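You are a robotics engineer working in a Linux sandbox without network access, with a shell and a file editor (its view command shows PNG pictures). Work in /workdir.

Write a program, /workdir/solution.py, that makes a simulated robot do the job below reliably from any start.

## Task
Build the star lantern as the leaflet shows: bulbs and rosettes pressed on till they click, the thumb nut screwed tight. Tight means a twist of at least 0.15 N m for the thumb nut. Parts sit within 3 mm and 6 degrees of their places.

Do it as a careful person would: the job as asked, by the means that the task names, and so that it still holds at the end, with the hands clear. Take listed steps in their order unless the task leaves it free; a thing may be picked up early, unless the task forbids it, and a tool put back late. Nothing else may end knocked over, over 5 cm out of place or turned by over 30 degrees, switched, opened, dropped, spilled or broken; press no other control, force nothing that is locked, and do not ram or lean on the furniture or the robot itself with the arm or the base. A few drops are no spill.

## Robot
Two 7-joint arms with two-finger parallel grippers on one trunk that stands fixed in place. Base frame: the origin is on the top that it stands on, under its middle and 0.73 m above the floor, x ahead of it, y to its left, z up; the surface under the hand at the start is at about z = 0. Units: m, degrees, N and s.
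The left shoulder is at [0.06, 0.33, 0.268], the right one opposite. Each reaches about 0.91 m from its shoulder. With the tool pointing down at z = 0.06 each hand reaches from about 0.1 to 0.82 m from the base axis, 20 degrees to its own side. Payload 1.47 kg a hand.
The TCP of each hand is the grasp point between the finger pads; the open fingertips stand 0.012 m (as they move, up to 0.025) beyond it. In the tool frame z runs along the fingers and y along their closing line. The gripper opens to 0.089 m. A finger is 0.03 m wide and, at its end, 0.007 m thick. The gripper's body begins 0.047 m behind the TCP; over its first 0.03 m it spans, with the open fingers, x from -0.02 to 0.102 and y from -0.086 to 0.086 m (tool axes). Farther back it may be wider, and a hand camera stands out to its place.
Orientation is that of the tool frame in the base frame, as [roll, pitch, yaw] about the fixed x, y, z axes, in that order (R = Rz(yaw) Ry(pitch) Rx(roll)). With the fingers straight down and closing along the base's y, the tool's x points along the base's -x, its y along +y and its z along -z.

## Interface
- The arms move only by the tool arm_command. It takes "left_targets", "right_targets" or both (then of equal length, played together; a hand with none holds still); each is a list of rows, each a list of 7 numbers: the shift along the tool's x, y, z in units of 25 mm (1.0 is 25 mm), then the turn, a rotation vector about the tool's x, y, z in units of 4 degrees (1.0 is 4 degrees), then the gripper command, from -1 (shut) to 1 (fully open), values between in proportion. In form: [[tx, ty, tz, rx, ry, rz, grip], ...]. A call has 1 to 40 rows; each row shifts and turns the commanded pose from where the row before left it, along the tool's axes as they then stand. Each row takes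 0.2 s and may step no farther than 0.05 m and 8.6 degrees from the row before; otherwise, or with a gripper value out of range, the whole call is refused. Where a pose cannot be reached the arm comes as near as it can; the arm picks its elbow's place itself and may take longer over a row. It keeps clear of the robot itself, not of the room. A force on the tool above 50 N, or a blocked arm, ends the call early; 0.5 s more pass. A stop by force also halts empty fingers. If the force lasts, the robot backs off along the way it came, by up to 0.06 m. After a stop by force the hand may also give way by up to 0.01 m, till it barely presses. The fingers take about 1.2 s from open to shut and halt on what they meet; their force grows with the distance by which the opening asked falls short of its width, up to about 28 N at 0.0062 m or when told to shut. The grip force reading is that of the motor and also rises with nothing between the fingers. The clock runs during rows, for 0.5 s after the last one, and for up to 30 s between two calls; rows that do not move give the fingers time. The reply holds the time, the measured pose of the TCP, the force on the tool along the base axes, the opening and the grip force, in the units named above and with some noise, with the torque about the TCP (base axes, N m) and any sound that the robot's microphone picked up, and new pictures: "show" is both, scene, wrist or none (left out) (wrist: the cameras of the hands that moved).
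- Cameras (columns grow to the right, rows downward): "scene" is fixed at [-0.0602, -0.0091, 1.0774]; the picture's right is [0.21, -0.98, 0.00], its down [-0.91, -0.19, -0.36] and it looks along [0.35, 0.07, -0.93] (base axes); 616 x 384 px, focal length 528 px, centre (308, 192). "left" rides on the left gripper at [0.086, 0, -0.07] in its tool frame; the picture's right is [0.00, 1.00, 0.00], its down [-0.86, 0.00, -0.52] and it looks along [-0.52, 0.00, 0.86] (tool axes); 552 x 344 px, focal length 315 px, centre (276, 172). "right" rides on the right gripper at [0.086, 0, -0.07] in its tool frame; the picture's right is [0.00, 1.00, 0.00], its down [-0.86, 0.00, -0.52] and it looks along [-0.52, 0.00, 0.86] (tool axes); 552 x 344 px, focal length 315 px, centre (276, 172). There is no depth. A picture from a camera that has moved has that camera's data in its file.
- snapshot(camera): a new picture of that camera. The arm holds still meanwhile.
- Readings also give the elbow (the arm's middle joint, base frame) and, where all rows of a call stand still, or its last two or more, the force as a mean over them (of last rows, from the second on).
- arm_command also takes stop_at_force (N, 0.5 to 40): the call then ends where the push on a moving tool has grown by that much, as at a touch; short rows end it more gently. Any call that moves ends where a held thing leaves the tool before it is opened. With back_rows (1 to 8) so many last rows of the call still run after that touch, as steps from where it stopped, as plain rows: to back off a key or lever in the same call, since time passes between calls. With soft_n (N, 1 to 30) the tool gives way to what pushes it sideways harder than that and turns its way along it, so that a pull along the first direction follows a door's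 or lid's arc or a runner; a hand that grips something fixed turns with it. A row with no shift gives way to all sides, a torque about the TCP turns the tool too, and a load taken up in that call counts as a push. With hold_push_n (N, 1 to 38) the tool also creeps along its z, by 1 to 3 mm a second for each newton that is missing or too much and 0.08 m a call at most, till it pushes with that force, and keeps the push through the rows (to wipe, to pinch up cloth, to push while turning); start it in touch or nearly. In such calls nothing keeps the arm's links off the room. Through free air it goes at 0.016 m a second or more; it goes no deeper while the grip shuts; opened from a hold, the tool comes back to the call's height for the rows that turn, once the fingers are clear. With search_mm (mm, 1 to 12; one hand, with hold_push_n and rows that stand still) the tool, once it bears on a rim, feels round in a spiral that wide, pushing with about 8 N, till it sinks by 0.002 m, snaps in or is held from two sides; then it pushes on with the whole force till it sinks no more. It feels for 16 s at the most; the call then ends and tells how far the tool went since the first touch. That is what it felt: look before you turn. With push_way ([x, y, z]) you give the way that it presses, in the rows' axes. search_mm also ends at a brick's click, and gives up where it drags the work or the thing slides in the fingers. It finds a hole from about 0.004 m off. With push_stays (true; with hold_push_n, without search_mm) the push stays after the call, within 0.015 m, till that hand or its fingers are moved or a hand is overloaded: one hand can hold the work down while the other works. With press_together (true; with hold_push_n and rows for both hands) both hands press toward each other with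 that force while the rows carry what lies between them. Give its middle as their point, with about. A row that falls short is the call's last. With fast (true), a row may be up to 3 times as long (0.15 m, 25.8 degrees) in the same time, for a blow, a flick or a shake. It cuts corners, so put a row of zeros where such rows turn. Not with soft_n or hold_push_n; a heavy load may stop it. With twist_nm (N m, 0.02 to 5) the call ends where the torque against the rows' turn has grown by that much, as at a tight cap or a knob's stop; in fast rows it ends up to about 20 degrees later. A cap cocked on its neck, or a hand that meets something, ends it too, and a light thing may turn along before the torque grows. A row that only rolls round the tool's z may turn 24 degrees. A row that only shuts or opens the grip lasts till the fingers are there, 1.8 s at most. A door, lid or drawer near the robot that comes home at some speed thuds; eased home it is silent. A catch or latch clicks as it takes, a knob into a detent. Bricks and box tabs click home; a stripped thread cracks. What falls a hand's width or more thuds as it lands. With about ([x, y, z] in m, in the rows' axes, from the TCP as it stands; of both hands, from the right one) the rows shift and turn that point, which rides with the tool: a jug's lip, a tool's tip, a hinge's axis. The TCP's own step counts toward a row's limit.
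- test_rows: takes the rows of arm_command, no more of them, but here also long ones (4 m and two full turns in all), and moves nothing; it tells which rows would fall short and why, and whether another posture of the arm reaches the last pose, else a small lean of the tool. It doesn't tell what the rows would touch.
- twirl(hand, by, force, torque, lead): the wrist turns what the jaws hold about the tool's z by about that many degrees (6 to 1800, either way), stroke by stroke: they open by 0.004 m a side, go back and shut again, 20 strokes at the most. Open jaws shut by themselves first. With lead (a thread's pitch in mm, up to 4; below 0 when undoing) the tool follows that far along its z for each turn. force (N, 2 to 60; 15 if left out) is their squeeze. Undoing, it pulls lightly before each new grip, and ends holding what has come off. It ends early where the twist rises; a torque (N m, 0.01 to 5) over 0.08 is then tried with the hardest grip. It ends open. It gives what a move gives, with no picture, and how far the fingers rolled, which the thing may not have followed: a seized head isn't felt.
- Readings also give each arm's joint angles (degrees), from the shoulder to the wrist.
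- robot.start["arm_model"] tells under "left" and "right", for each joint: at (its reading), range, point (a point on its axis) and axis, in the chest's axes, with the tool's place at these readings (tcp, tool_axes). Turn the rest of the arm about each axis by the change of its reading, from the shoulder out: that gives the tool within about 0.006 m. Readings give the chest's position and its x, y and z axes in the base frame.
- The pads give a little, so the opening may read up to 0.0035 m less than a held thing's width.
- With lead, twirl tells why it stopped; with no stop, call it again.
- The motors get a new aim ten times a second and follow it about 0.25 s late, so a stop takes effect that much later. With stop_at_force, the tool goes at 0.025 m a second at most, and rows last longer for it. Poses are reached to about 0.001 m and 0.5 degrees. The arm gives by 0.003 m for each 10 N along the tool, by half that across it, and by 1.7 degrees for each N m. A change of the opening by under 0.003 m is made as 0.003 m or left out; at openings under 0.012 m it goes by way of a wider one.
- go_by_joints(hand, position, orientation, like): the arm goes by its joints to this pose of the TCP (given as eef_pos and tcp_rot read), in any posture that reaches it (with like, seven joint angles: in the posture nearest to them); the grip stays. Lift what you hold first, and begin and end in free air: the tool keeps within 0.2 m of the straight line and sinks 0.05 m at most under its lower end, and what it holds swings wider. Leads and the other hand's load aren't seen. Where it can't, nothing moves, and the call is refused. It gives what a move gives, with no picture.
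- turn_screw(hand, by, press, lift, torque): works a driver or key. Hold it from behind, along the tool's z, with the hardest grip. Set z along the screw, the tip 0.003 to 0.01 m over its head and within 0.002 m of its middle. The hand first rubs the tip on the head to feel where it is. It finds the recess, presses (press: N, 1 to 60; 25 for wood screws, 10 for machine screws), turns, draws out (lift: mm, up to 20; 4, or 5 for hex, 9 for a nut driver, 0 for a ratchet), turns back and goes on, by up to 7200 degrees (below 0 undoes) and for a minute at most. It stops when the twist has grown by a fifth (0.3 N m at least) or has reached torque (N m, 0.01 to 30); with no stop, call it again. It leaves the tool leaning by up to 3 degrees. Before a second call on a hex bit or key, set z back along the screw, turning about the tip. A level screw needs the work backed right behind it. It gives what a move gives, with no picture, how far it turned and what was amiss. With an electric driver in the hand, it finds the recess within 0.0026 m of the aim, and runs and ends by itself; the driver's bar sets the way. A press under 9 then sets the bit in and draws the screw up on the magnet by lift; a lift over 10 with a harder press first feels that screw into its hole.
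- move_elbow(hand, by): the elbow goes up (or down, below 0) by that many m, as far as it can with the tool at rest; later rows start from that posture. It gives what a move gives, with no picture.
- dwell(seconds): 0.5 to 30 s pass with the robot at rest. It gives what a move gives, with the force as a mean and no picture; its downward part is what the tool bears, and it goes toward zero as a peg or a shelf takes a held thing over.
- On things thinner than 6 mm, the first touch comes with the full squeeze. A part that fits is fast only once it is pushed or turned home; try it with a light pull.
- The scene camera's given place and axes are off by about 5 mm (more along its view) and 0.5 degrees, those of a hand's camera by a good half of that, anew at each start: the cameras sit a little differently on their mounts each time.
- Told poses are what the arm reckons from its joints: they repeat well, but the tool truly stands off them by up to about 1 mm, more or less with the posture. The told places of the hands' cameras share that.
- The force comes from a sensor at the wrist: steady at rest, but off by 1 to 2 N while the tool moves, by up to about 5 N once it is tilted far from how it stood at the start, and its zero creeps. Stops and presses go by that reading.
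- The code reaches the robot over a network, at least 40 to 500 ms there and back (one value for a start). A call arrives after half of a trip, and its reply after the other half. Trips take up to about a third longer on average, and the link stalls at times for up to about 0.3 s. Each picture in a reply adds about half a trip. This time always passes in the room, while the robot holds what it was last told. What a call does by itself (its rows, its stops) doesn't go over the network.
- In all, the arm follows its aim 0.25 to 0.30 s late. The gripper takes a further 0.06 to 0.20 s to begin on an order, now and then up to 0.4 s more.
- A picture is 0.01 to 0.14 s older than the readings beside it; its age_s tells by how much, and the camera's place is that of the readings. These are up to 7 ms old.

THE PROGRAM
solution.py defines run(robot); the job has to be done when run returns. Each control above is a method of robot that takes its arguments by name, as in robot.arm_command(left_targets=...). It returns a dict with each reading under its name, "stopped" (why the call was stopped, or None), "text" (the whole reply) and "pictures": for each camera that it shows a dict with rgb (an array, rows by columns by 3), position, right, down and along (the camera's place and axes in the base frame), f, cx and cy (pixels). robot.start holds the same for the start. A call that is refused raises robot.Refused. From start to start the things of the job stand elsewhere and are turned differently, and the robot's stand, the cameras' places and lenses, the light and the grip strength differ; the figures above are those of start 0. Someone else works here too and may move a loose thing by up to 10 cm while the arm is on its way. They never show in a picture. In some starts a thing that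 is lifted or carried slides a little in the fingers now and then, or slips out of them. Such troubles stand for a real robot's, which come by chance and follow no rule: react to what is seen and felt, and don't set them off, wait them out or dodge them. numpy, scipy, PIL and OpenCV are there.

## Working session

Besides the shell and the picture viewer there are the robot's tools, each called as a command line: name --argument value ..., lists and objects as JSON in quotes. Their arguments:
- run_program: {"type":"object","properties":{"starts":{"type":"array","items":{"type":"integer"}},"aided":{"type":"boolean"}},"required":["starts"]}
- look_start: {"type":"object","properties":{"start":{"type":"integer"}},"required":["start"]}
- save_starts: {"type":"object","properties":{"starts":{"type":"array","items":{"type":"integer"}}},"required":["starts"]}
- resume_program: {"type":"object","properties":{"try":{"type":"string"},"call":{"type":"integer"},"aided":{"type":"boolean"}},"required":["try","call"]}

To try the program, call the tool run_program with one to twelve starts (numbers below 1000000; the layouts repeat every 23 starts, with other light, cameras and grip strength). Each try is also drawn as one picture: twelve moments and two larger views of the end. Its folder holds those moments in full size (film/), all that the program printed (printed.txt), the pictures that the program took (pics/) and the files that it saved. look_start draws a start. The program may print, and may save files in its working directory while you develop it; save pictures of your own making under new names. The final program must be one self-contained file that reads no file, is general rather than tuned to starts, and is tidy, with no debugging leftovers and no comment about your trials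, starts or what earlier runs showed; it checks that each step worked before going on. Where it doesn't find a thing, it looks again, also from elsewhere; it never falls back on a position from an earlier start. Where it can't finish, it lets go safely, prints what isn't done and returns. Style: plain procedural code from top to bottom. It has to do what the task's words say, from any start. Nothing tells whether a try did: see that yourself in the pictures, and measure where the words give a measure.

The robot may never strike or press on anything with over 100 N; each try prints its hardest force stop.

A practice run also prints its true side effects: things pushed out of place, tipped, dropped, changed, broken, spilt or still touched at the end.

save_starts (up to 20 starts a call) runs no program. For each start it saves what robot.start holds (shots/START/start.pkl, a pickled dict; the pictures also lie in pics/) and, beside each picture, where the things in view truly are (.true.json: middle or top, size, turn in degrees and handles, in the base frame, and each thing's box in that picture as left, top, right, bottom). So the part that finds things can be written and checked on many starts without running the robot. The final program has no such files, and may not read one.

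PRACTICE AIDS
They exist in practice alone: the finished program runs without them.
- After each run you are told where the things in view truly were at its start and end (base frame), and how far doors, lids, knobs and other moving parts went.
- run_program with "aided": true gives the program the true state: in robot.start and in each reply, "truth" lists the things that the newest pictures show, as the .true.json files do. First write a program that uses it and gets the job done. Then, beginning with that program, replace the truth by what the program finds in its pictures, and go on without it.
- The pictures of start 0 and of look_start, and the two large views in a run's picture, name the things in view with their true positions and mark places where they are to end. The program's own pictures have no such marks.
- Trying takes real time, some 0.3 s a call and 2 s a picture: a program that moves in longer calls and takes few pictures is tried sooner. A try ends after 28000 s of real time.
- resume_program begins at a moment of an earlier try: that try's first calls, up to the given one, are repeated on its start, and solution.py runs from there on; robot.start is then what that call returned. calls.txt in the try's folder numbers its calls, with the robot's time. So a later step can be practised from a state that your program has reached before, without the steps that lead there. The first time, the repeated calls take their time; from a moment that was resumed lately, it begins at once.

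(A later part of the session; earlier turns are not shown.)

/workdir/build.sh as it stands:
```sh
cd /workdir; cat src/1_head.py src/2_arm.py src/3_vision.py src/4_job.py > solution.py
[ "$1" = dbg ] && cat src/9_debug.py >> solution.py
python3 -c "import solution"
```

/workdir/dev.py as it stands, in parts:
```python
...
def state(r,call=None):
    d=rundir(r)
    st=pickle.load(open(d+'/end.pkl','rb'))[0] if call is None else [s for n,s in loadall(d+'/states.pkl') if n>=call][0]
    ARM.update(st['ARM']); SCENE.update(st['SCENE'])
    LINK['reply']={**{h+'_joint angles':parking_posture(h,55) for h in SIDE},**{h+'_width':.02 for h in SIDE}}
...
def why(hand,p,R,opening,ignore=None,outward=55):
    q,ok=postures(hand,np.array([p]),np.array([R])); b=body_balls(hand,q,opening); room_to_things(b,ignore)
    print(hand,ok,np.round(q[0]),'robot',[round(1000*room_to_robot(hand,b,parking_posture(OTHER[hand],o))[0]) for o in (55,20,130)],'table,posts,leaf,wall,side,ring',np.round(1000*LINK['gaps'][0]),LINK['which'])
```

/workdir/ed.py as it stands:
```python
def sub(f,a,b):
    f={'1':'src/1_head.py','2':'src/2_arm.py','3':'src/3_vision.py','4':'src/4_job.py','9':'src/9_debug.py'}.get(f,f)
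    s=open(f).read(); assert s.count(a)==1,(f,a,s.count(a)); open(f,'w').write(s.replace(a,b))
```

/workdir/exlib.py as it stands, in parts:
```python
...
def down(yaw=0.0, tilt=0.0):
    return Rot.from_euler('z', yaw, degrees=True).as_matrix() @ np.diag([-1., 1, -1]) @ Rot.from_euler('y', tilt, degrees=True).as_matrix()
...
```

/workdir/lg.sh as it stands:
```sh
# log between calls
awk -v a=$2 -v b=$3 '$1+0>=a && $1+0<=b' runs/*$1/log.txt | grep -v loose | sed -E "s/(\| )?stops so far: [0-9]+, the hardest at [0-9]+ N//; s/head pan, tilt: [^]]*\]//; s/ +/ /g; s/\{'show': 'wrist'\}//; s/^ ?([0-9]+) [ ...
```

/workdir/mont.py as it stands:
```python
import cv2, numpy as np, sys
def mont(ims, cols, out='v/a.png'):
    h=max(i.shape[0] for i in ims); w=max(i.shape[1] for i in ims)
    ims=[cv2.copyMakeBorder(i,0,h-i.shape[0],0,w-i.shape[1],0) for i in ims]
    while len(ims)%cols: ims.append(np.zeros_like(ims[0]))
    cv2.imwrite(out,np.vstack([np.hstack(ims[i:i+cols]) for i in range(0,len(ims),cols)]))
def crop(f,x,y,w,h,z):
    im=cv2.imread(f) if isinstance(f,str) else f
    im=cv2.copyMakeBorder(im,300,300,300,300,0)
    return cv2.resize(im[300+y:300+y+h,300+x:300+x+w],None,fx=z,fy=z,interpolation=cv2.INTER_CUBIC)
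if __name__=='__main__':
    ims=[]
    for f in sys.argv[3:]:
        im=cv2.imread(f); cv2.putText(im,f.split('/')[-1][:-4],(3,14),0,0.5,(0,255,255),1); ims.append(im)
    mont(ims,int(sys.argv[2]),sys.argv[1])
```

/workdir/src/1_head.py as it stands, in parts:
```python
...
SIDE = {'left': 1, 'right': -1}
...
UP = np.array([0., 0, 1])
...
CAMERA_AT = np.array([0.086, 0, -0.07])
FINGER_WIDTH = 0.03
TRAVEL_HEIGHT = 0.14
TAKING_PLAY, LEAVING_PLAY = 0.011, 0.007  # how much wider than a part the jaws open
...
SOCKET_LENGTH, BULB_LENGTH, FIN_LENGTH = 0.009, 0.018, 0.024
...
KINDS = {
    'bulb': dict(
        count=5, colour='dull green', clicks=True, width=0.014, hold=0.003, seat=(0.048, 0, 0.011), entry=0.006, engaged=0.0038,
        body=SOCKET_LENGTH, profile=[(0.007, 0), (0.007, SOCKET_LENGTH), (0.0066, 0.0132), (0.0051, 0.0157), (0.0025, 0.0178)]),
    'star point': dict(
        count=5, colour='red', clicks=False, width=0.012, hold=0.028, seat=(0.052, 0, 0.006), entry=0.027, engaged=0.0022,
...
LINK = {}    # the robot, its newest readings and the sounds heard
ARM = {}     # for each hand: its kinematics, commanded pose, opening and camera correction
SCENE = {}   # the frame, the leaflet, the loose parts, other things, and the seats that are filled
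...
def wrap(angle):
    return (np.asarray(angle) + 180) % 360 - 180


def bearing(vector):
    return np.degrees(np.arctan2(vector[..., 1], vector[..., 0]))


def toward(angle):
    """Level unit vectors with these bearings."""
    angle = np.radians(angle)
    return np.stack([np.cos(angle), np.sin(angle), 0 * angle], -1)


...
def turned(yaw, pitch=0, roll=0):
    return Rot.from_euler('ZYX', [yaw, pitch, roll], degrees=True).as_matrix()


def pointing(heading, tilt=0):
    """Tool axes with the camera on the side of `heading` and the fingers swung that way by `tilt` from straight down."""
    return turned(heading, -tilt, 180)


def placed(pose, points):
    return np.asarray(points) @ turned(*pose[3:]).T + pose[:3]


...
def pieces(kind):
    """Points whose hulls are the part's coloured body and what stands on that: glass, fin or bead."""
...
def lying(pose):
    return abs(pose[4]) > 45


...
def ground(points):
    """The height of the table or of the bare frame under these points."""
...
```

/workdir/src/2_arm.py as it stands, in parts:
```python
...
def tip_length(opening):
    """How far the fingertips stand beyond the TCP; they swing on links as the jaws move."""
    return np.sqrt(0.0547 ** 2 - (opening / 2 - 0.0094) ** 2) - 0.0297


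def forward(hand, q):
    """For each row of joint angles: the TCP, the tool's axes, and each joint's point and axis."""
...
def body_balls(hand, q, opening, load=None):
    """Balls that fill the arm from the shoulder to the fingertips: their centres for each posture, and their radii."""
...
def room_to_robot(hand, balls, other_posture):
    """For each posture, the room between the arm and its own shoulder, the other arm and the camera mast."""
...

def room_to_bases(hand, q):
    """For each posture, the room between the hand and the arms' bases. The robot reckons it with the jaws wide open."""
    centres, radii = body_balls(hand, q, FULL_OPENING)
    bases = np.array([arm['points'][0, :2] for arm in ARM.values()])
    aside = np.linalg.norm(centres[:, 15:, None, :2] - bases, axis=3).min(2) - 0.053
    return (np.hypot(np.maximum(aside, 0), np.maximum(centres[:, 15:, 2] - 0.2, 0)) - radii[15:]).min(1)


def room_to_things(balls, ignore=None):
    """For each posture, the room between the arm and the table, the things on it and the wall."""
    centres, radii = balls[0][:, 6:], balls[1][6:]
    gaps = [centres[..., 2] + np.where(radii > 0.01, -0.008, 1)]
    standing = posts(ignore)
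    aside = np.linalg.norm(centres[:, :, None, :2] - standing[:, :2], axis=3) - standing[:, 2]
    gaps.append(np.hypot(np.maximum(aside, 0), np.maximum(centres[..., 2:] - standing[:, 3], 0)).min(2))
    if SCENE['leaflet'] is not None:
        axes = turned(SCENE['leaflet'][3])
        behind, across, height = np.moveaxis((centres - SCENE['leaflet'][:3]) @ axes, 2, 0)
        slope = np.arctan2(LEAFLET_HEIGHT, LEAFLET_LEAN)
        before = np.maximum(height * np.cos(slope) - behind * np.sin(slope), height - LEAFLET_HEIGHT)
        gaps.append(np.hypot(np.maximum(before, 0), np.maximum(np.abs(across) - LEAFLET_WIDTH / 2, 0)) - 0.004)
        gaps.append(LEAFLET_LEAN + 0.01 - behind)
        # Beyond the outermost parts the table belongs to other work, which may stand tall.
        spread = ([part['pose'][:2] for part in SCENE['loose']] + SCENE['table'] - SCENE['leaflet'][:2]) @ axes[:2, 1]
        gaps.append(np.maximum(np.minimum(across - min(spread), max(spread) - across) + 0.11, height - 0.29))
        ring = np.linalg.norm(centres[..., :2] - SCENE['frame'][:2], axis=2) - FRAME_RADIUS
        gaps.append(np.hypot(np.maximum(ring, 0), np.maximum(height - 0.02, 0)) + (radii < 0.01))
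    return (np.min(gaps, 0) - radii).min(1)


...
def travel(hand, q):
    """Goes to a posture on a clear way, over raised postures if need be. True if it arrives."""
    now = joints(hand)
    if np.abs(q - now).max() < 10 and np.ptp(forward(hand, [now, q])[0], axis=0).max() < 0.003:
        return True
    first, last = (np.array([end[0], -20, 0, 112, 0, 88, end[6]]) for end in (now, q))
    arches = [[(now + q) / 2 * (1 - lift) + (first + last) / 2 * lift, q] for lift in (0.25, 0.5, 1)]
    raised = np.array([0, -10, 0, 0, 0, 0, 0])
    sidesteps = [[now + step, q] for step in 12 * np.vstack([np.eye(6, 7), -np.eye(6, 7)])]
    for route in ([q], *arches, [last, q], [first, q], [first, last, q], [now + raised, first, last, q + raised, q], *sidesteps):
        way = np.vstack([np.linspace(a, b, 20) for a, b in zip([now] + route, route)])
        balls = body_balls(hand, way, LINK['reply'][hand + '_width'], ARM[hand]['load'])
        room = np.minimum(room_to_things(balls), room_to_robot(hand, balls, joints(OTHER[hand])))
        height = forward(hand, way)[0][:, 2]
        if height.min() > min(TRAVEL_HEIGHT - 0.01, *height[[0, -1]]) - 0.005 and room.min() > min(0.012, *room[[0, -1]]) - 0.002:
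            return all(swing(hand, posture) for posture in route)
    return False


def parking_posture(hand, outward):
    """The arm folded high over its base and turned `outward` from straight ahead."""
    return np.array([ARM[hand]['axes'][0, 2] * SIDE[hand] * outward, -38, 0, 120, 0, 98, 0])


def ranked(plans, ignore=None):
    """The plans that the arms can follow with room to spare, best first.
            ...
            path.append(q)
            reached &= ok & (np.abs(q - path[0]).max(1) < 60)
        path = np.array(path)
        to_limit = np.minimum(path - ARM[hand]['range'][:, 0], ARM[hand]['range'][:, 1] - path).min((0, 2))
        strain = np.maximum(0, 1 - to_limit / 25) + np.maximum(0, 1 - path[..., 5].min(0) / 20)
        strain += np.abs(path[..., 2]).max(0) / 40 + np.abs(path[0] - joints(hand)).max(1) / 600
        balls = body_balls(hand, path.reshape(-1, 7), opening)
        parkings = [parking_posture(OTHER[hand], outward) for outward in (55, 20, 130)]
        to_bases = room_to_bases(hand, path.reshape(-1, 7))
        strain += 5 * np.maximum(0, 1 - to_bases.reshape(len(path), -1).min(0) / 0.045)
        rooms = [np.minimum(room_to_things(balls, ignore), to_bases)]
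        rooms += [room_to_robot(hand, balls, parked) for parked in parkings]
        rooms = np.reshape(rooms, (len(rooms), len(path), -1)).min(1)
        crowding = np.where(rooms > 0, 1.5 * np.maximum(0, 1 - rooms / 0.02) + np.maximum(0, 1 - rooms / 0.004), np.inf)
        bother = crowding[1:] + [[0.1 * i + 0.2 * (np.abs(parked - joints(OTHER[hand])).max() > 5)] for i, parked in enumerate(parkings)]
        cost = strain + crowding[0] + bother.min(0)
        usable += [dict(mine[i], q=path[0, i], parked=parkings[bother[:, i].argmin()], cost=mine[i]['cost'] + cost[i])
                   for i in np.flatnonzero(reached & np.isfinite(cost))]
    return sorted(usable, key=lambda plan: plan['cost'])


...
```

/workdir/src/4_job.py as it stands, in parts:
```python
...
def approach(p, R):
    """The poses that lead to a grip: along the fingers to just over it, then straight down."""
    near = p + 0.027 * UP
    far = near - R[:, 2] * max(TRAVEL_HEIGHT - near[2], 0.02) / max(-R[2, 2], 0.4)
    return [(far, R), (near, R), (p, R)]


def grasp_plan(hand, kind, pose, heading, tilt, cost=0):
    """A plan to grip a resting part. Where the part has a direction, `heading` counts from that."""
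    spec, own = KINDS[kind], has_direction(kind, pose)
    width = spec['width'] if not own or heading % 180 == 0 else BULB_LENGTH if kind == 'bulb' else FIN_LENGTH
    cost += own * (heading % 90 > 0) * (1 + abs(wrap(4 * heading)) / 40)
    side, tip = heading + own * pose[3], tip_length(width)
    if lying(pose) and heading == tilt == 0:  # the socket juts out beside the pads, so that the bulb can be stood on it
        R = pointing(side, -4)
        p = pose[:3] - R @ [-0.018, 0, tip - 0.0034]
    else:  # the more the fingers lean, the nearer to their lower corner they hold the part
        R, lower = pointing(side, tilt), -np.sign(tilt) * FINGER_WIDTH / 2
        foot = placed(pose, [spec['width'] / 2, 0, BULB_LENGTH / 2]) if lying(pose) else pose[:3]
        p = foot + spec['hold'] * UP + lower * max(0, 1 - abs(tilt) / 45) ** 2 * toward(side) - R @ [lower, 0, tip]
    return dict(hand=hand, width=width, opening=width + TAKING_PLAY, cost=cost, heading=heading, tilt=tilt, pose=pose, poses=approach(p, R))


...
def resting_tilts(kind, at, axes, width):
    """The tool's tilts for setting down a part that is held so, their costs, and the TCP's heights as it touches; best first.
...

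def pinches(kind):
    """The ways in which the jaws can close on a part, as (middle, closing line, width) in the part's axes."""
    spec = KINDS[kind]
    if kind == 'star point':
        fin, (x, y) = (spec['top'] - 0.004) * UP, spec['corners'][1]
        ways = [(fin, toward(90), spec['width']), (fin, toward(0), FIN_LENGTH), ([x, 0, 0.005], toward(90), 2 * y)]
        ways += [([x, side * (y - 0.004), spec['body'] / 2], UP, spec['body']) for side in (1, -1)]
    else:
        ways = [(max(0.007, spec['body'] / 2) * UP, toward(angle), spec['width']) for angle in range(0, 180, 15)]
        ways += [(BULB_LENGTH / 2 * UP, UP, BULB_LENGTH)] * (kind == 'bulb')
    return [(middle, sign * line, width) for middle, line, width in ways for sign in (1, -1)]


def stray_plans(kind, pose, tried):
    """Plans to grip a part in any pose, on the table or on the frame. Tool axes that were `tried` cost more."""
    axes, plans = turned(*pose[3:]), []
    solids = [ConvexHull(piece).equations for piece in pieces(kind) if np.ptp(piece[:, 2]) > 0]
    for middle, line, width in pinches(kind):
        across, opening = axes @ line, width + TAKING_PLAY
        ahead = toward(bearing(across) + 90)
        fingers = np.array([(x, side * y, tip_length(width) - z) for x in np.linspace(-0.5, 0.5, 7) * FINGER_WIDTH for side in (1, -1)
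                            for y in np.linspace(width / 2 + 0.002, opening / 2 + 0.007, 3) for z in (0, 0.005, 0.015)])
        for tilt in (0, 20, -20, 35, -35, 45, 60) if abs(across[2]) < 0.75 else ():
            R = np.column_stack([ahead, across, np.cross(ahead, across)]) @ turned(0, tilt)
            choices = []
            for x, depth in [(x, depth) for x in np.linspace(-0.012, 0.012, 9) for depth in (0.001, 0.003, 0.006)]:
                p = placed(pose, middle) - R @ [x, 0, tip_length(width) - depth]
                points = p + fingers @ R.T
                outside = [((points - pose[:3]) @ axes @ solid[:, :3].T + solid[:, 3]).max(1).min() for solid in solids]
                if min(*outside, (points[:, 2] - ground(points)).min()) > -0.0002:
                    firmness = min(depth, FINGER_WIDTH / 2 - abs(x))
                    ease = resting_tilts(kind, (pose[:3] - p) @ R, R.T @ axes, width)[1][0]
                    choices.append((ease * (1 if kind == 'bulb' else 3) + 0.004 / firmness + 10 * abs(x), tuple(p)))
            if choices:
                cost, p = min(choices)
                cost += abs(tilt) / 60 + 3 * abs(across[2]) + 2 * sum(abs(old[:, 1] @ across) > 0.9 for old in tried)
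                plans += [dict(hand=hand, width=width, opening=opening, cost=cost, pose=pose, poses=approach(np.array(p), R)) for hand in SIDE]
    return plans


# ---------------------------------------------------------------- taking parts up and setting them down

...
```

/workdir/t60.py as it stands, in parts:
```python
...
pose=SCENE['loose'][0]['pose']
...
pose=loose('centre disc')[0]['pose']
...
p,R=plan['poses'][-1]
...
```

```bash
cd /workdir && cp -r src old27 && cat > e1.py <<'EOF'
from ed import sub
s=open('src/2_arm.py').read()
old=s[s.index('def room_to_bases'):s.index('def room_to_things')]
sub('2',old,'''def room_to_bases(tcp, tool):
    """For each tool pose, how much nearer to an arm's base the robot would let it come. It reckons with the jaws wide open."""
    hand = np.array([(0, side * y, z, r) for y, z, r in ((0.0336, 0.0127, 0.0234), (0.06, -0.066, 0.0285)) for side in (1, -1)]
                    + [(*CAMERA_AT, 0.027)])
    centres, gaps = tcp[:, None] + hand[:, :3] @ tool.transpose(0, 2, 1), []
    for arm in ARM.values():
        for ahead, low, high, radius in ((0.016, 0.049, 0.079, 0.06), (-0.025, 0.049, 0.079, 0.063), (0.004, 0.145, 0.25, 0.056)):
            nearest = np.r_[arm['points'][0, :2] + [ahead, 0], 0] + np.clip(centres[..., 2:], low, high) * UP
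            gaps.append(np.linalg.norm(centres - nearest, axis=2) - radius - hand[:, 3])
    return np.min(gaps, (0, 2))


''')
sub('2','''        to_bases = room_to_bases(hand, path.reshape(-1, 7))
        strain += 5 * np.maximum(0, 1 - to_bases.reshape(len(path), -1).min(0) / 0.045)
        rooms = [np.minimum(room_to_things(balls, ignore), to_bases)]
        rooms += [room_to_robot(hand, balls, parked) for parked in parkings]
''','''        to_bases = room_to_bases(*forward(hand, path.reshape(-1, 7))[:2]).reshape(len(path), -1).min(0)
        strain += np.interp(to_bases, [-0.002, 0.004, 0.03], [4, 0.7, 0], left=np.inf)
        rooms = [room_to_things(balls, ignore)] + [room_to_robot(hand, balls, parked) for parked in parkings]
''')
sub('2','''    sidesteps = [[now + step, q] for step in 12 * np.vstack([np.eye(6, 7), -np.eye(6, 7)])]
    for route in ([q], *arches, [last, q], [first, q], [first, last, q], [now + raised, first, last, q + raised, q], *sidesteps):
''','''    tucked = [np.array([end[0], -52, 0, 150, 0, 104, end[6]]) for end in (now, q)]
    sidesteps = [[]] + [[now + step] for step in 12 * np.vstack([np.eye(6, 7), -np.eye(6, 7)])]
    detours = [[*sidestep, *tucked[:count], q] for sidestep in sidesteps for count in range(3)]
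    for route in ([q], *arches, [last, q], [first, q], [first, last, q], [now + raised, first, last, q + raised, q], *detours):
''')
sub('4','''    """The poses that lead to a grip: along the fingers to just over it, then straight down."""
    near = p + 0.027 * UP
''','''    """The poses that lead to a grip: along the fingers to near it, then more steeply down."""
    near = p + 0.027 * np.r_[-R[:2, 2], 1]
''')
sub('4','''        R, lower = pointing(side, tilt), -np.sign(tilt) * FINGER_WIDTH / 2
        foot = placed(pose, [spec['width'] / 2, 0, BULB_LENGTH / 2]) if lying(pose) else pose[:3]
        p = foot + spec['hold'] * UP + lower * max(0, 1 - abs(tilt) / 45) ** 2 * toward(side) - R @ [lower, 0, tip]
''','''        R, lower = pointing(side, tilt), -np.sign(tilt) * FINGER_WIDTH / 2
        foot = placed(pose, [spec['width'] / 2 + 0.001, 0, BULB_LENGTH / 2]) if lying(pose) else pose[:3]
        corner = foot + spec['hold'] * UP + lower * np.interp(abs(tilt), [0, 20, 35, 62], [1, 0.3, 0.05, -0.1]) * toward(side)
        p = corner - R @ [lower, 0, tip]
''')
sub('4','''    cost += own * (heading % 90 > 0) * (1 + abs(wrap(4 * heading)) / 40)
''','''    cost += own * (heading % 90 > 0) * (1 + abs(wrap(4 * heading)) / 30)
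''')
EOF
python3 e1.py; cat >> t60.py <<'EOF'
print()
tucked = [np.array([end[0], -52, 0, 150, 0, 104, end[6]]) for end in (now, q)]
sidesteps = [[]] + [[now + step] for step in 12 * np.vstack([np.eye(6, 7), -np.eye(6, 7)])]
q=np.array([20,-5,0,140,0,60,0.])
for route in [[*sidestep, *tucked[:count], q] for sidestep in sidesteps for count in (1,2)]:
    way = np.vstack([np.linspace(a, b, 20) for a, b in zip([now] + route, route)])
    balls = body_balls(hand, way, .053, ARM[hand]['load'])
    a=room_to_things(balls); g=LINK['gaps']; w=LINK['which']; b=room_to_robot(hand, balls, parking_posture('left',55))
    height = forward(hand, way)[0][:, 2]
    print(round(1000*a.min()),'|',round(1000*b.min()),b.argmin(),'h',round(1000*height.min()))
EOF
python3 t60.py | tail -26 | head -8
```

```text
50 | 3 25 h 119
50 | 36 6 h 119
50 | 3 45 h 119
50 | 41 39 h 119
44 | 3 45 h 106
44 | 33 29 h 106
50 | 3 45 h 119
50 | 41 39 h 119
```

```bash
cd /workdir && cat > e2.py <<'EOF'
from ed import sub
s=open('src/4_job.py').read()
old=s[s.index('def pinches'):s.index('# ---------------------------------------------------------------- taking parts up')]
sub('4',old,'''def pinches(kind):
    """The ways in which the jaws can close on a part, as (middle, closing line, width, cost) in the part's axes."""
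    spec = KINDS[kind]
    if kind == 'star point':
        fin, (x, y) = (spec['top'] - 0.004) * UP, spec['corners'][1]
        ways = [(fin, toward(90), spec['width'], 0), (fin, toward(0), FIN_LENGTH, 0), ([x, 0, 0.005], toward(90), 2 * y, 0)]
        ways += [([x, side * (y - 0.004), spec['body'] / 2], UP, spec['body'], 0) for side in (1, -1)]
    else:
        heights = [(max(0.007, spec['body'] / 2), 0), (0.003, 2), (spec['body'] - 0.002, 2)]
        ways = [(height * UP, toward(angle), spec['width'], cost) for angle in range(0, 180, 15) for height, cost in heights]
        ways += [(BULB_LENGTH / 2 * UP, UP, BULB_LENGTH, 0)] * (kind == 'bulb')
    return [(middle, sign * line, width, cost) for middle, line, width, cost in ways for sign in (1, -1)]


def stray_plans(kind, pose, tried):
    """Plans to grip a part in any pose, on the table or on the frame. Tool axes that were `tried` cost more."""
    axes, plans = turned(*pose[3:]), []
    solids = [ConvexHull(piece).equations for piece in pieces(kind) if np.ptp(piece[:, 2]) > 0]
    on_pad = np.array([(x, 0, -depth) for x in np.linspace(-0.012, 0.012, 9) for depth in (0.001, 0.003, 0.006)])
    looseness = 0.004 / np.minimum(-on_pad[:, 2], FINGER_WIDTH / 2 - np.abs(on_pad[:, 0])) + 10 * np.abs(on_pad[:, 0])
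    for middle, line, width, cost in pinches(kind):
        across, opening = axes @ line, width + TAKING_PLAY
        ahead = toward(bearing(across) + 90)
        cost += 3 * abs(across[2]) + 2 * sum(abs(old[:, 1] @ across) > 0.9 for old in tried)
        fingers = np.array([(x, side * y, tip_length(width) - z) for x in np.linspace(-0.5, 0.5, 7) * FINGER_WIDTH for side in (1, -1)
                            for y in np.linspace(width / 2 + 0.002, opening / 2 + 0.007, 3) for z in (0, 0.005, 0.015)])
        for tilt in (0, 20, -20, 35, -35, 45, -50, 60, 68) if abs(across[2]) < 0.75 else ():
            R = np.column_stack([ahead, across, np.cross(ahead, across)]) @ turned(0, tilt)
            tcps = placed(pose, middle) - (on_pad + tip_length(width) * UP) @ R.T
            points = tcps[:, None] + fingers @ R.T
            rooms = [((points - pose[:3]) @ axes @ solid[:, :3].T + solid[:, 3]).max(2).min(1) for solid in solids]
            rooms += [(points[..., 2] - ground(points)).min(1), room_to_bases(tcps, R[None])]
            choices = [(resting_tilts(kind, (pose[:3] - tcps[i]) @ R, R.T @ axes, width)[1][0] * (1 if kind == 'bulb' else 3)
                        + looseness[i] + base_cost(rooms[-1][i]), i) for i in np.flatnonzero(np.min(rooms, 0) > -0.0002)]
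            if choices:
                ease, i = min(choices)
                plans += [dict(hand=hand, width=width, opening=opening, cost=cost + ease + abs(tilt) / 60, pose=pose,
                               poses=approach(tcps[i], R)) for hand in SIDE]
    return plans


''')
sub('2','''def room_to_things(''','''def base_cost(room):
    """What speaks against a pose with this much room to the bases."""
    return np.interp(room, [-0.002, 0.004, 0.03], [4, 0.7, 0], left=np.inf)


def room_to_things(''')
sub('2','''        to_bases = room_to_bases(*forward(hand, path.reshape(-1, 7))[:2]).reshape(len(path), -1).min(0)
        strain += np.interp(to_bases, [-0.002, 0.004, 0.03], [4, 0.7, 0], left=np.inf)
''','''        strain += base_cost(room_to_bases(*forward(hand, path.reshape(-1, 7))[:2]).reshape(len(path), -1).min(0))
''')
EOF
python3 e2.py; python3 t35.py
cat > t69.py <<'EOF'
from dev import *
state('027_start41',747); SCENE['loose']=[]; SCENE['others']=[]
def rest(kind,x,y,*e):
    p=np.r_[x,y,0,e]; P=placed(p,np.vstack(pieces(kind))); p[2]=-P[:,2].min(); p[:2]-=(P.max(0)+P.min(0))[:2]/2-p[:2]; return p
def picks(kind,pose):
    return ranked([grasp_plan(hand, kind, pose, heading, tilt, abs(tilt) / 20) for hand in SIDE for heading in range(0, 360, 90 if kind == 'star point' else 15) for tilt in (0, 20, -20, 35, -35, 50,-50, 62)])
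def d(rk):
    if not rk: return '-'.ljust(30)
    b=rk[0]; p,R=b['poses'][-1]
    return ('%d %s h%s t%.0f c%.1f room%.0f'%(len(rk),b['hand'][0],b.get('heading',''),np.degrees(np.arcsin(R[2,0])),b['cost'],1000*min(room_to_bases(p[None],R[None])[0] for p,R in b['poses']))).ljust(30)
for kind,r,b,e in [('bulb',.094,46,(-71,90,0)),('bulb',.078,35,(-71,90,0)),('bulb',.093,0,(45,90,0)),('bulb',.093,0,(90,90,0)),('bulb',.093,-40,(0,90,0)),('bulb',.085,0,(0,90,0)),('bulb',.08,0,(180,90,0)),('bulb',.085,0,(60,90,0)),('bulb',.075,85,(0,90,0)),('bulb',.093,120,(0,90,0)),('rosette',.087,5,(0,0,0)),('rosette',.084,5,(0,159,0)),('rosette',.084,5,(180,159,0)),('rosette',.084,5,(90,159,0)),('thumb nut',.079,5,(0,90,0)),('thumb nut',.079,5,(90,90,0)),('thumb nut',.09,5,(0,0,0)),('centre disc',.091,0,(0,0,0)),('centre disc',.114,125,(0,0,0)),('centre disc',.09,84,(0,0,0)),('star point',.11,0,(45,0,0)),('star point',.1,0,(80,0,0))]:
    pose=rest(kind,*(np.array([.06,-.33,0])+r*toward(b))[:2],*e)
    print(kind[:5],r,b,e,'|',d(picks(kind,pose)) if e[1]==0 or kind=='bulb' else '','|',d(ranked(stray_plans(kind,pose,[]))))
EOF
python3 t69.py
```

```text
star point [  34.6 -144.6   16.2  136.9] 72 14 0.5s w 27 cost 14.6 toolz [ 0.   0.7 -0.7] -> tilt -5 3.5 lean 90
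star point [19.4 30.  20.8 90. ] 78 40 0.4s w 24 cost 5.2 toolz [-0.3  0.4 -0.9] -> tilt 68 0.4 lean 2
star point [ 29.9  30.  -35.7  90. ] 78 17 0.4s w 27 cost 12.3 toolz [ 0. -0. -1.] -> tilt 55 3.7 lean 90
star point [ 38.  30. -89.   0.] 138 58 0.7s w 53 cost 7.0 toolz [ 0.  0. -1.] -> tilt 68 2.0 lean 21
star point [-0. 30.  0.  0.] 108 44 0.5s w 12 cost 0.9 toolz [ 0.  0. -1.] -> tilt 0 0.0 lean 0
star point [ 40.4  30.  -25.  180. ] 36 11 0.2s w 53 cost 13.8 toolz [-0.3  0.  -0.9] -> tilt 45 4.2 lean 90
rosette [19. 30. 90.  0.] 540 193 2.7s w 36 cost 3.1 toolz [-0.3  0.  -0.9] -> tilt 68 0.4 lean 2
rosette [ 17.3  30.  159.    0. ] 840 212 3.9s w 36 cost 12.3 toolz [ 0.  0. -1.] -> tilt 68 3.8 lean 91
rosette [-0. 30.  0.  0.] 1296 616 5.2s w 36 cost 0.9 toolz [ 0.  0. -1.] -> tilt 0 0.0 lean 0
bulb [ 7. 30. 90.  0.] 216 107 1.9s w 14 cost 3.0 toolz [ 0.  0. -1.] -> tilt 68 2.1 lean 22
bulb [ 7. 30. 90.  0.] 16 6 1.4s w 14 cost 8.2 toolz [ 0.  0. -1.] -> tilt 68 2.1 lean 22
thumb nut [13.6 30.  90.   0. ] 348 144 1.7s w 26 cost 2.4 toolz [-0.3  0.  -0.9] -> tilt 68 0.4 lean 2
thumb nut [ 22.5  30.  155.    0. ] 820 175 3.4s w 26 cost 11.6 toolz [-0.3  0.  -0.9] -> tilt 45 3.5 lean 90
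centre disc [ 12.  30. 180.   0.] 1008 533 3.9s w 54 cost 14.3 toolz [-0.3 -0.  -0.9] -> tilt 68 4.1 lean 92
centre disc [27. 30. 90.  0.] 540 195 2.4s w 54 cost 3.1 toolz [-0.3  0.  -0.9] -> tilt 68 0.4 lean 2
bulb 0 0 [68 62 60] [1.7 2.2 2.4] 26.924197913908625 27.23921908846591
bulb 180 0 [ 0  5 -5] [2.6 3.1 3.1] 26.94732381370566 26.94732381370565
bulb 90 20 [ 0  5 -5] [2.6 2.6 2.6] 28.839164998631663 30.621243329227838
bulb 0 -35 [-35 -30  15] [2.7 3.2 3.4] 31.039297846802132 31.03929784680212
bulb 60 0 [ 0 -5  5] [2.6 2.8 2.9] 26.998537457595702 26.998537457595702
bulb 180 62 [-10  -5   0] [1.5 1.9 2.3] 29.714553104602974 26.956272991029966
rosette 0 62 [62 60 68] [0.2 0.4 0.7] 27.661630200867144 27.66163020086714
star point 90 -35 [-35 -30 -25] [0.1 0.5 0.9] 57.03180232301664 57.031802323016635
centre disc 0 50 [50 45 55] [0.2 0.6 0.6] 28.69062623468525 28.690626234685247
bulb 0.094 46 (-71, 90, 0) | 11 l h285 t62 c7.8 room3       | -                             
bulb 0.078 35 (-71, 90, 0) | -                              | -                             
bulb 0.093 0 (45, 90, 0) | 2 l h150 t50 c11.9 room-2      | -                             
bulb 0.093 0 (90, 90, 0) | 1 r h270 t-35 c5.8 room1       | 1 r h t-35 c8.2 room4         
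bulb 0.093 -40 (0, 90, 0) | -                              | -                             
bulb 0.085 0 (0, 90, 0) | -                              | -                             
bulb 0.08 0 (180, 90, 0) | -                              | 1 r h t-35 c16.2 room1        
bulb 0.085 0 (60, 90, 0) | -                              | -                             
bulb 0.075 85 (0, 90, 0) | -                              | -                             
bulb 0.093 120 (0, 90, 0) | -                              | -                             
roset 0.087 5 (0, 0, 0) | -                              | 4 r h t-35 c12.4 room-0       
roset 0.084 5 (0, 159, 0) |  | 6 r h t-35 c19.9 room3        
roset 0.084 5 (180, 159, 0) |  | 5 r h t-35 c20.8 room5        
roset 0.084 5 (90, 159, 0) |  | -                             
thumb 0.079 5 (0, 90, 0) |  | 7 r h t-35 c7.8 room6         
thumb 0.079 5 (90, 90, 0) |  | -                             
thumb 0.09 5 (0, 0, 0) | -                              | 15 l h t45 c5.8 room6         
centr 0.091 0 (0, 0, 0) | 1 r h0 t-35 c7.4 room-1        | 7 r h t-35 c8.4 room6         
centr 0.114 125 (0, 0, 0) | 4 r h135 t-35 c4.5 room7       | 36 l h t0 c2.6 room26         
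centr 0.09 84 (0, 0, 0) | 6 l h255 t50 c4.6 room3        | 33 l h t-20 c5.2 room5        
star  0.11 0 (45, 0, 0) | -                              | -                             
star  0.1 0 (80, 0, 0) | 2 r h270 t-35 c3.9 room3       | 1 r h t-35 c4.5 room3         
```

```bash
cd /workdir && cat > t70.py <<'EOF'
exec(open('t69.py').read().split('for kind,r,b,e in')[0])
for kind,r,b,e in [('bulb',.093,-40,(0,90,0)),('bulb',.075,85,(0,90,0)),('bulb',.093,120,(0,90,0)),('bulb',.093,0,(45,90,0)),('centre disc',.114,125,(0,0,0))]:
    pose=rest(kind,*(np.array([.06,-.33,0])+r*toward(b))[:2],*e); print(kind,r,b,mm(pose))
    for hand in SIDE:
      for tilt in (-35,-50,50,62,68) if kind=='bulb' else (0,):
        best=max((grasp_plan(hand,kind,pose,h,tilt) for h in range(0,360,3)),key=lambda pl:min(room_to_bases(p[None],R[None])[0] for p,R in pl['poses']))
        p,R=best['poses'][-1]
        print(tilt,best['heading'],[round(1000*room_to_bases(p[None],R[None])[0]) for p,R in best['poses']],end=' '); why(hand,p,R,best['opening'])
b=ranked(stray_plans(kind,pose,[]))[0]; print(b['poses'][-1],b['q']); why(b['hand'],*b['poses'][-1],b['opening'])
EOF
python3 t70.py | sed 's/table,posts,leaf,wall,side,ring//; s/ \+/ /g'
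```

```text
bulb 0.093 -40 [ 122.3 -389.8 7. 0. 90. 0. ]
-35 312 [78, 15, 5] left [False] [ 76. 86. 14. 12. 3. 105. 35.] robot [-72, -43, -57] [ 16. -21. 295. 411. 122. 167.] [24]
-50 312 [127, 23, 8] left [False] [ 73. 87. 20. 12. 4. 113. 36.] robot [-47, -14, -31] [ -9. -13. 268. 383. 136. 137.] [24]
50 132 [127, 23, 8] left [False] [ 73. 87. 20. 12. 4. 113. -144.] robot [-47, -14, -31] [ 26. -13. 300. 383. 136. 137.] [25]
62 132 [193, 29, 11] left [False] [ 70. 89. 24. 12. 5. 119. -141.] robot [-21, 11, 0] [ 21. 2. 279. 363. 150. 116.] [25]
68 132 [236, 32, 13] left [False] [ 69. 91. 26. 12. 6. 122. -140.] robot [-6, 25, 18] [ 19. 10. 262. 355. 157. 106.] [25]
-35 312 [78, 15, 5] right [ True] [-44. -15. 0. 173. 3. 57. 2.] robot [62, 62, 62] [ 5. 10. 331. 383. -3. 244.] [15]
-50 312 [127, 23, 8] right [ True] [-45. 5. 0. 160. 2. 65. 1.] robot [108, 108, 108] [-25. 16. 322. 345. -41. 248.] [15]
50 132 [127, 23, 8] right [False] [ -58. 5. 12. 160. 1. 65. -170.] robot [33, 33, 33] [ 23. 16. 319. 344. -41. 249.] [15]
62 132 [193, 29, 11] right [False] [ -73. 21. 25. 150. -5. 74. -170.] robot [56, 56, 56] [ 17. 20. 314. 320. -64. 250.] [15]
68 132 [236, 32, 13] right [False] [ -70. 27. 22. 145. -6. 79. -170.] robot [71, 71, 71] [ 12. 22. 310. 309. -74. 252.] [15]
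bulb 0.075 85 [ 57.6 -255.3 7. 0. 90. 0. ]
-35 84 [67, 3, -7] left [ True] [ 75. 32. 15. 130. 7. -16. 162.] robot [-11, -11, -11] [ 5. 0. 364. 483. 254. 149.] [38]
-50 84 [117, 11, -4] left [ True] [ 69. 41. 18. 135. -3. -43. 165.] robot [-46, -46, -46] [-25. -16. 357. 456. 258. 146.] [19]
50 264 [117, 11, -4] left [ True] [ 73. 40. 13. 135. -6. -43. -10.] robot [-40, -40, -40] [ 27. -17. 359. 468. 258. 146.] [13]
62 264 [184, 18, -1] left [ True] [ 72. 50. 13. 133. -10. -62. -11.] robot [-49, -49, -49] [ 17. -45. 352. 454. 263. 129.] [13]
68 264 [192, 21, 1] left [ True] [ 71. 56. 13. 131. -12. -71. -13.] robot [-31, -31, -31] [ -7. -45. 348. 446. 265. 124.] [13]
-35 84 [67, 3, -7] right [False] [ 84. -19. 0. 176. 0. 58. 0.] robot [47, 47, 47] [ 7. 4. 364. 493. 202. 148.] [38]
-50 84 [117, 11, -4] right [ True] [ 84. 2. 0. 163. 0. 64. 0.] robot [38, 38, 38] [-25. 4. 357. 489. 211. 146.] [19]
50 264 [117, 11, -4] right [False] [ 77. 2. 7. 163. -0. 64. -170.] robot [17, 17, 17] [ 22. 2. 362. 488. 211. 148.] [47]
62 264 [184, 18, -1] right [False] [ 55. 19. 26. 153. -8. 73. -170.] robot [11, 11, 11] [ 16. 6. 353. 440. 262. 132.] [43]
68 264 [192, 21, 1] right [False] [ 58. 26. 23. 148. -9. 77. -170.] robot [2, 2, 2] [ 12. -4. 348. 429. 265. 125.] [15]
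bulb 0.093 120 [ 4.6 -249.5 7. 0. 90. 0. ]
-35 105 [77, 14, 4] left [ True] [ 130. 36. -37. 128. -24. -12. -125.] robot [-42, -42, -42] [ 5. 8. 415. 614. 252. 216.] [19]
-50 105 [126, 22, 7] left [ True] [ 149. 53. -51. 135. -4. -33. -125.] robot [-52, -52, -52] [-25. -35. 415. 621. 256. 210.] [13]
50 285 [126, 22, 7] left [ True] [149. 53. -51. 135. -4. -33. 55.] robot [-52, -52, -52] [ 27. -35. 415. 621. 256. 210.] [13]
62 285 [192, 28, 10] left [ True] [ 100. 30. 1. 128. -144. 43. 165.] robot [-41, -41, -41] [ 17. -14. 415. 558. 260. 207.] [15]
68 285 [192, 31, 12] left [ True] [ 99. 32. 5. 131. -146. 54. 167.] robot [-45, -45, -45] [ 12. -39. 415. 557. 263. 205.] [15]
-35 105 [77, 14, 4] right [ True] [112. -16. 0. 173. 5. 57. 3.] robot [27, 27, 27] [ 5. 8. 415. 486. 216. 216.] [19]
-50 105 [126, 22, 7] right [ True] [110. 4. 0. 160. 4. 65. 2.] robot [-25, -25, -25] [-25. 14. 415. 527. 212. 210.] [19]
50 285 [126, 22, 7] right [False] [ 99. 5. 11. 160. 4. 65. -170.] robot [-25, -25, -25] [ 23. 15. 414. 523. 214. 212.] [47]
62 285 [192, 28, 10] right [False] [ 83. 20. 24. 150. -3. 73. -170.] robot [-41, -41, -41] [ 17. -14. 415. 509. 260. 207.] [15]
68 285 [192, 31, 12] right [False] [ 85. 27. 22. 145. -4. 78. -170.] robot [-44, -44, -44] [ 12. -39. 415. 511. 263. 205.] [15]
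bulb 0.093 0 [ 148.1 -334.9 7. 45. 90. 0. ]
-35 315 [75, 12, 2] left [ True] [70. 65. 2. 52. 31. 78. 60.] robot [-7, 30, 3] [ 5. 13. 218. 323. 151. 146.] [19]
-50 315 [124, 20, 5] left [False] [63. 85. 13. 22. 32. 95. 63.] robot [61, 91, 75] [-25. 18. 194. 270. 154. 139.] [19]
50 135 [124, 20, 5] left [False] [ 63. 85. 13. 22. 32. 95. -117.] robot [25, 25, 25] [ 27. 18. 194. 270. 154. 139.] [47]
62 135 [191, 26, 8] left [False] [ 58. 93. 36. 16. 18. 99. -115.] robot [49, 49, 49] [ 16. 17. 145. 245. 173. 111.] [26]
68 135 [234, 29, 10] left [False] [ 56. 95. 42. 17. 17. 100. -115.] robot [60, 60, 60] [ 10. 17. 123. 236. 181. 95.] [26]
-35 315 [75, 12, 2] right [ True] [ 0. -15. 0. 173. 0. 57. 0.] robot [64, 64, 64] [ 5. 13. 218. 323. 139. 146.] [19]
-50 315 [124, 20, 5] right [ True] [ 0. 5. 0. 160. 0. 66. 0.] robot [111, 111, 111] [-25. 19. 194. 269. 143. 140.] [19]
50 135 [124, 20, 5] right [False] [ -14. 5. 14. 160. -1. 66. -170.] robot [33, 33, 33] [ 23. 18. 194. 269. 138. 139.] [47]
62 135 [191, 26, 8] right [False] [ -28. 21. 26. 149. -8. 75. -170.] robot [58, 58, 58] [ 17. 23. 146. 235. 106. 127.] [26]
68 135 [234, 29, 10] right [False] [ -25. 28. 23. 144. -8. 79. -170.] robot [72, 72, 72] [ 12. 26. 124. 222. 98. 122.] [26]
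centre disc 0.114 125 [ -5.4 -236.6 -0. 0. 0. 0. ]
0 114 [31, 21, 27] left [ True] [ 97. 35. -0. 104. -0. 41. -149.] robot [-12, -38, -4] [ 41. 14. 415. 545. 242. 217.] [16]
0 114 [31, 21, 27] right [False] [ 125. -111. 0. 176. 0. 107. 11.] robot [-19, -19, -19] [146. 21. 359. 323. -84. 297.] [6]
(array([-0. , -0.2, 0. ]), array([[-0.5, 0.9, 0. ],
 [ 0.9, 0.5, 0. ],
 [ 0. , 0. , -1. ]])) [ 97.1 22.7 -0. 102.1 -0. 55.3 -142.9]
left [ True] [ 97. 34. -0. 106. -0. 40. -143.] robot [-8, -32, 5] [ 39. 23. 419. 547. 245. 217.] [16]
```

```bash
cd /workdir && nproc && sed -i 's/45, -50, 60, 68/45, 60, 68/' src/4_job.py && cat > t71.py <<'EOF'
# all layout positions in the robot's frame
import json,glob,numpy as np,cv2,re
im=np.full((520,700,3),255,np.uint8)
px=lambda x,y:(int(350-y*600),int(420-x*600))
col={'sta':(0,0,255),'ros':(0,160,0),'bul':(0,0,0),'cen':(0,190,230),'thu':(200,0,200)}
for s in (1,-1): cv2.circle(im,px(.06,s*.33),38,(120,120,120),1)
cv2.circle(im,px(0,0),30,(120,120,120),1)
for f in sorted(glob.glob('runs/02[2-7]*/log.txt')):
    for l in open(f):
        if ' loose ' in l:
            for k,ly,x,y,w in re.findall(r'(\w\w\w)(-?)\((-?\d+),(-?\d+),y(-?\d+)\)',l): cv2.circle(im,px(int(x)/1e3,int(y)/1e3),2,col[k],-1)
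            break
cv2.imwrite('v/a.png',im)
EOF
python3 t71.py
```

```text
2
```

View /workdir/v/a.png

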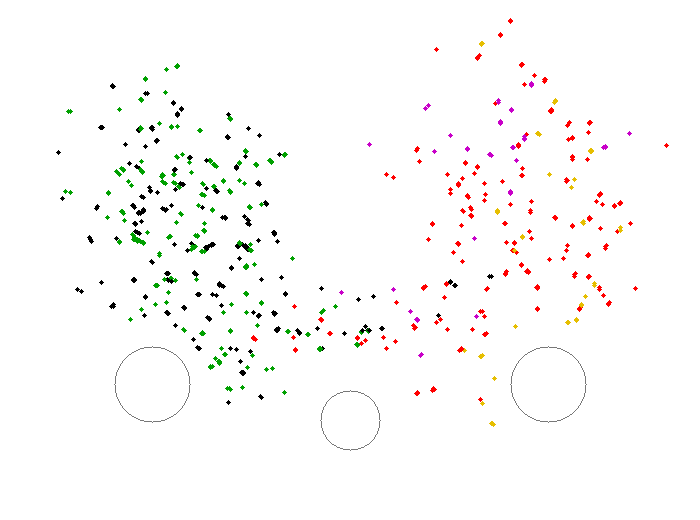

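```bash
cd /workdir && cat > t72.py <<'EOF'
exec(open('t69.py').read().split('def picks')[0])
SCENE['table']=SCENE['table']+[(.3,-.45)]; SCENE['filled']=[]
def picks(kind,pose,step=15):
    return ranked([grasp_plan(hand, kind, pose, heading, tilt, abs(tilt) / 20) for hand in SIDE for heading in range(0, 360, 90 if kind == 'star point' else step) for tilt in (0, 20, -20, 35, -35, 50, 62)])
slant=float(sys.argv[1])
def approach(p, R):
    near = p + 0.027 * np.r_[-R[:2, 2], 1]
    s=slant if R[2,0]<0 else 1
    far = near - R[:, 2]*[s,s,1] * max(TRAVEL_HEIGHT - near[2], 0.02) / max(-R[2, 2], 0.4)
    return [(far, R), (near, R), (p, R)]
rng=np.random.default_rng(0)
for kind,lo,hi in (('bulb',.09,.125),('star point',.115,.2),('centre disc',.091,.12)):
    bad=[];weak=[]
    for i in range(60):
        r,b,y=rng.uniform(lo,hi),rng.uniform(-25,125),rng.uniform(0,360)
        pose=rest(kind,*(np.array([.06,-.33,0])+r*toward(b))[:2],y,90*(kind=='bulb'),0)
        rk=picks(kind,pose)
        if not rk: bad.append('%.0f/%.0f/%.0f%s'%(r*1e3,b,wrap(y-b),'s' if ranked(stray_plans(kind,pose,[])) else ''))
        else:
            rm=min(room_to_bases(p[None],R[None])[0] for p,R in rk[0]['poses'])
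            if rm<.002 or (kind=='bulb' and 15<rk[0]['heading']%90<75): weak.append('%.0f/%.0f h%d t%d rm%.0f'%(r*1e3,b,rk[0]['heading'],rk[0]['tilt'],rm*1e3))
    print(slant,kind,len(bad),bad,'weak',len(weak),weak[:8])
EOF
export OMP_NUM_THREADS=1; (python3 t72.py 1 > o1.txt &  python3 t72.py 0.4 > o2.txt; wait); cat o1.txt o2.txt
```

```text
1.0 bulb 1 ['95/121/-161s'] weak 16 ['111/84 h0 t50 rm-1', '94/76 h0 t62 rm1', '103/61 h90 t62 rm0', '98/106 h60 t-35 rm8', '102/-2 h180 t-35 rm-0', '110/20 h0 t62 rm1', '105/118 h255 t-35 rm-1', '107/54 h270 t62 rm0']
1.0 star point 1 ['117/-0/-41'] weak 0 []
1.0 centre disc 2 ['97/117/-58s', '97/121/121s'] weak 2 ['94/-24 h330 t-35 rm2', '95/5 h195 t50 rm0']
0.4 bulb 1 ['95/121/-161s'] weak 16 ['111/84 h0 t50 rm-1', '94/76 h0 t62 rm1', '103/61 h90 t62 rm0', '98/106 h60 t-35 rm8', '102/-2 h180 t-35 rm-0', '110/20 h0 t62 rm1', '105/118 h255 t-35 rm-1', '107/54 h270 t62 rm0']
0.4 star point 1 ['117/-0/-41'] weak 0 []
0.4 centre disc 2 ['97/117/-58s', '97/121/121s'] weak 2 ['94/-24 h330 t-35 rm2', '95/5 h195 t50 rm0']
```

```bash
cd /workdir && cat > e3.py <<'EOF'
from ed import sub
sub('4','''                  for hand in SIDE for heading in range(0, 360, 90 if kind == 'star point' else 15)
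                  for tilt in (0, 20, -20, 35, -35, 50, 62)], part)
    if plan is None:
        part['failed'].append(None)
''','''                  for hand in SIDE for heading in range(0, 360, 15) for tilt in (0, 20, -20, 35, -35, 50, 62)
                  if tilt or kind != 'star point' or heading % 90 == 0], part)
    if plan is None:
        part['failed'] += [None, None]
''')
sub('4','''        foot = placed(pose, [spec['width'] / 2 + 0.001, 0, BULB_LENGTH / 2]) if lying(pose) else pose[:3]
        corner = foot + spec['hold'] * UP + lower * np.interp(abs(tilt), [0, 20, 35, 62], [1, 0.3, 0.05, -0.1]) * toward(side)
''','''        under = placed(pose, BULB_LENGTH / 2 * UP) - 0.005 * UP if lying(pose) else pose[:3] + spec['hold'] * UP
        corner = under + lower * np.interp(abs(tilt), [0, 20, 35, 62], [1, 0.3, 0.05, -0.1]) * toward(side)
''')
EOF
python3 e3.py; bash lg.sh 027_start45 60 90 170
```

```text
61 l [376.4 65.5 144.1] F [-0.2, 0.0, -0.1] w 14.5  
61 view 18 left
61 fit frame [14, 15, 16, 17, 18] [359.1 66.8 -0.6 3.5 0. 0. ] moved [-1.1 0.9 -1.4 -1. 0. 0. ] share 0.99
61 frame [359.1 66.8 -0.6 3.5 0. 0. ] leaflet [517.1 70.8 0. 3. 0. 0. ] [array([-2. , -0.2, -1.4, 0.1, 0.2, -0.4]), array([ 0.6, -3.2, -3.8, -0.1, -0.3, 0.6])]
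61 ranked 4 -> 4 [('l', 1.07, None, None)]
62 l [376.3 65.6 144.1] F [0.0, 0.1, 0.3] w 25.2 
63 . go_by l [359.3 66.2 139.5] F [0.4, 0.0, 0.1] w 25.2 [ 45 -7 -4 140 1 45 -146] 
65 l [359.6 66.2 139.6] F [0.1, 0.0, 0.3] w 25.2  
65 view 19 left
65 fit frame [19] [358.8 67. -0.6 3.5 0. 0. ] moved [-0.3 0.3 0. -0. 0. 0. ] share 1.00
66 l [359.4 66.7 53.6] F [0.3, 0.5, 0.1] w 25.2 
67 l [359. 66.9 53.1] F [0.1, 0.3, 0.3] w 0.0 
68 l [359. 66.9 53.1] F [0.0, 0.2, 0.3] w 24.8 
69 l [359.3 66.4 140. ] F [0.0, 0.1, 0.0] w 24.8 
69 REFIND_FRAME
69 ranked 72 -> 60 [('l', 0.07, None, None)]
70 l [359.4 66.4 139.8] F [0.0, 0.2, -0.1] w 14.1 
71 . go_by l [397.1 132.7 317.5] F [0.2, 0.0, -0.1] w 14.1 [ 16 -15 0 120 24 82 -109] 
73 l [397.1 132.7 317.4] F [0.2, -0.2, -0.2] w 14.1  
73 view 20 left
73 fit frame [20] [301.9 102.8 -0.5 358.8 0. 0. ] moved [-0.1 0.8 -0.5 0.3 0. 0. ] share 1.00
73 end refind_frame None
73 ranked 4 -> 4 [('l', 1.21, None, None)]
74 l [397.1 132.7 317.4] F [0.1, 0.1, -0.1] w 24.8 
75 . go_by l [302. 102.8 139.9] F [0.2, -0.1, -0.1] w 24.8 [ 43 -20 0 153 2 46 -147] 
77 l [302.1 102.8 139.9] F [0.1, 0.0, 0.1] w 24.8  
77 view 21 left
77 fit frame [21] [301.8 102.9 -0.6 -1.3 0. 0. ] moved [-0.1 0.1 -0.1 -0.1 0. 0. ] share 0.99
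78 l [302.1 103.3 53.9] F [0.0, 0.2, 0.5] w 24.8 
79 l [302.2 103.3 53.8] F [0.4, -0.3, 0.2] w 10.1 
80 l [301.9 103.6 54.8] F [0.0, 0.2, -1.9] w 10.1 
81 l [302.1 102.9 55.3] F [0.1, 0.0, -2.0] w 10.1 
82 l [302.2 102.6 56.2] F [0.2, 0.0, -0.2] w 25.2 
83 l [302. 102.8 140.3] F [0.1, 0.1, -0.2] w 25.2 
83 REFIND_FRAME
83 ranked 72 -> 66 [('l', 0.07, None, None)]
84 l [302.2 102.6 140.2] F [-0.1, 0.0, 0.1] w 14.5 
85 . go_by l [340.1 169.2 317.7] F [0.2, 0.0, 0.1] w 14.5 [ 14 -27 -1 130 23 86 -111] 
87 l [340.3 169.1 317.6] F [0.1, 0.1, -0.1] w 14.5  
87 view 22 left
87 fit frame [22] [302.1 101.5 -0.3 21.6 0. 0. ] moved [ 0.1 1.5 -0.3 -0.9 0. 0. ] share 1.00
87 end refind_frame None
87 heading 18.6
87 PICK bulb [313.5 356.2 7. 180. 90. 0. ]
87 ranked 336 -> 112 [('l', 3.28, 90, 0)]
88 l [340.3 169.1 317.6] F [0.2, -0.1, -0.1] w 29.2 
89 . go_by l [304.2 356.2 139.3] F [-0.2, -0.1, 0.6] w 29.2 [ -6 -41 -1 167 0 54 -96] 
```

```bash
cd /workdir && bash build.sh dbg
```

```text
(no output)
```

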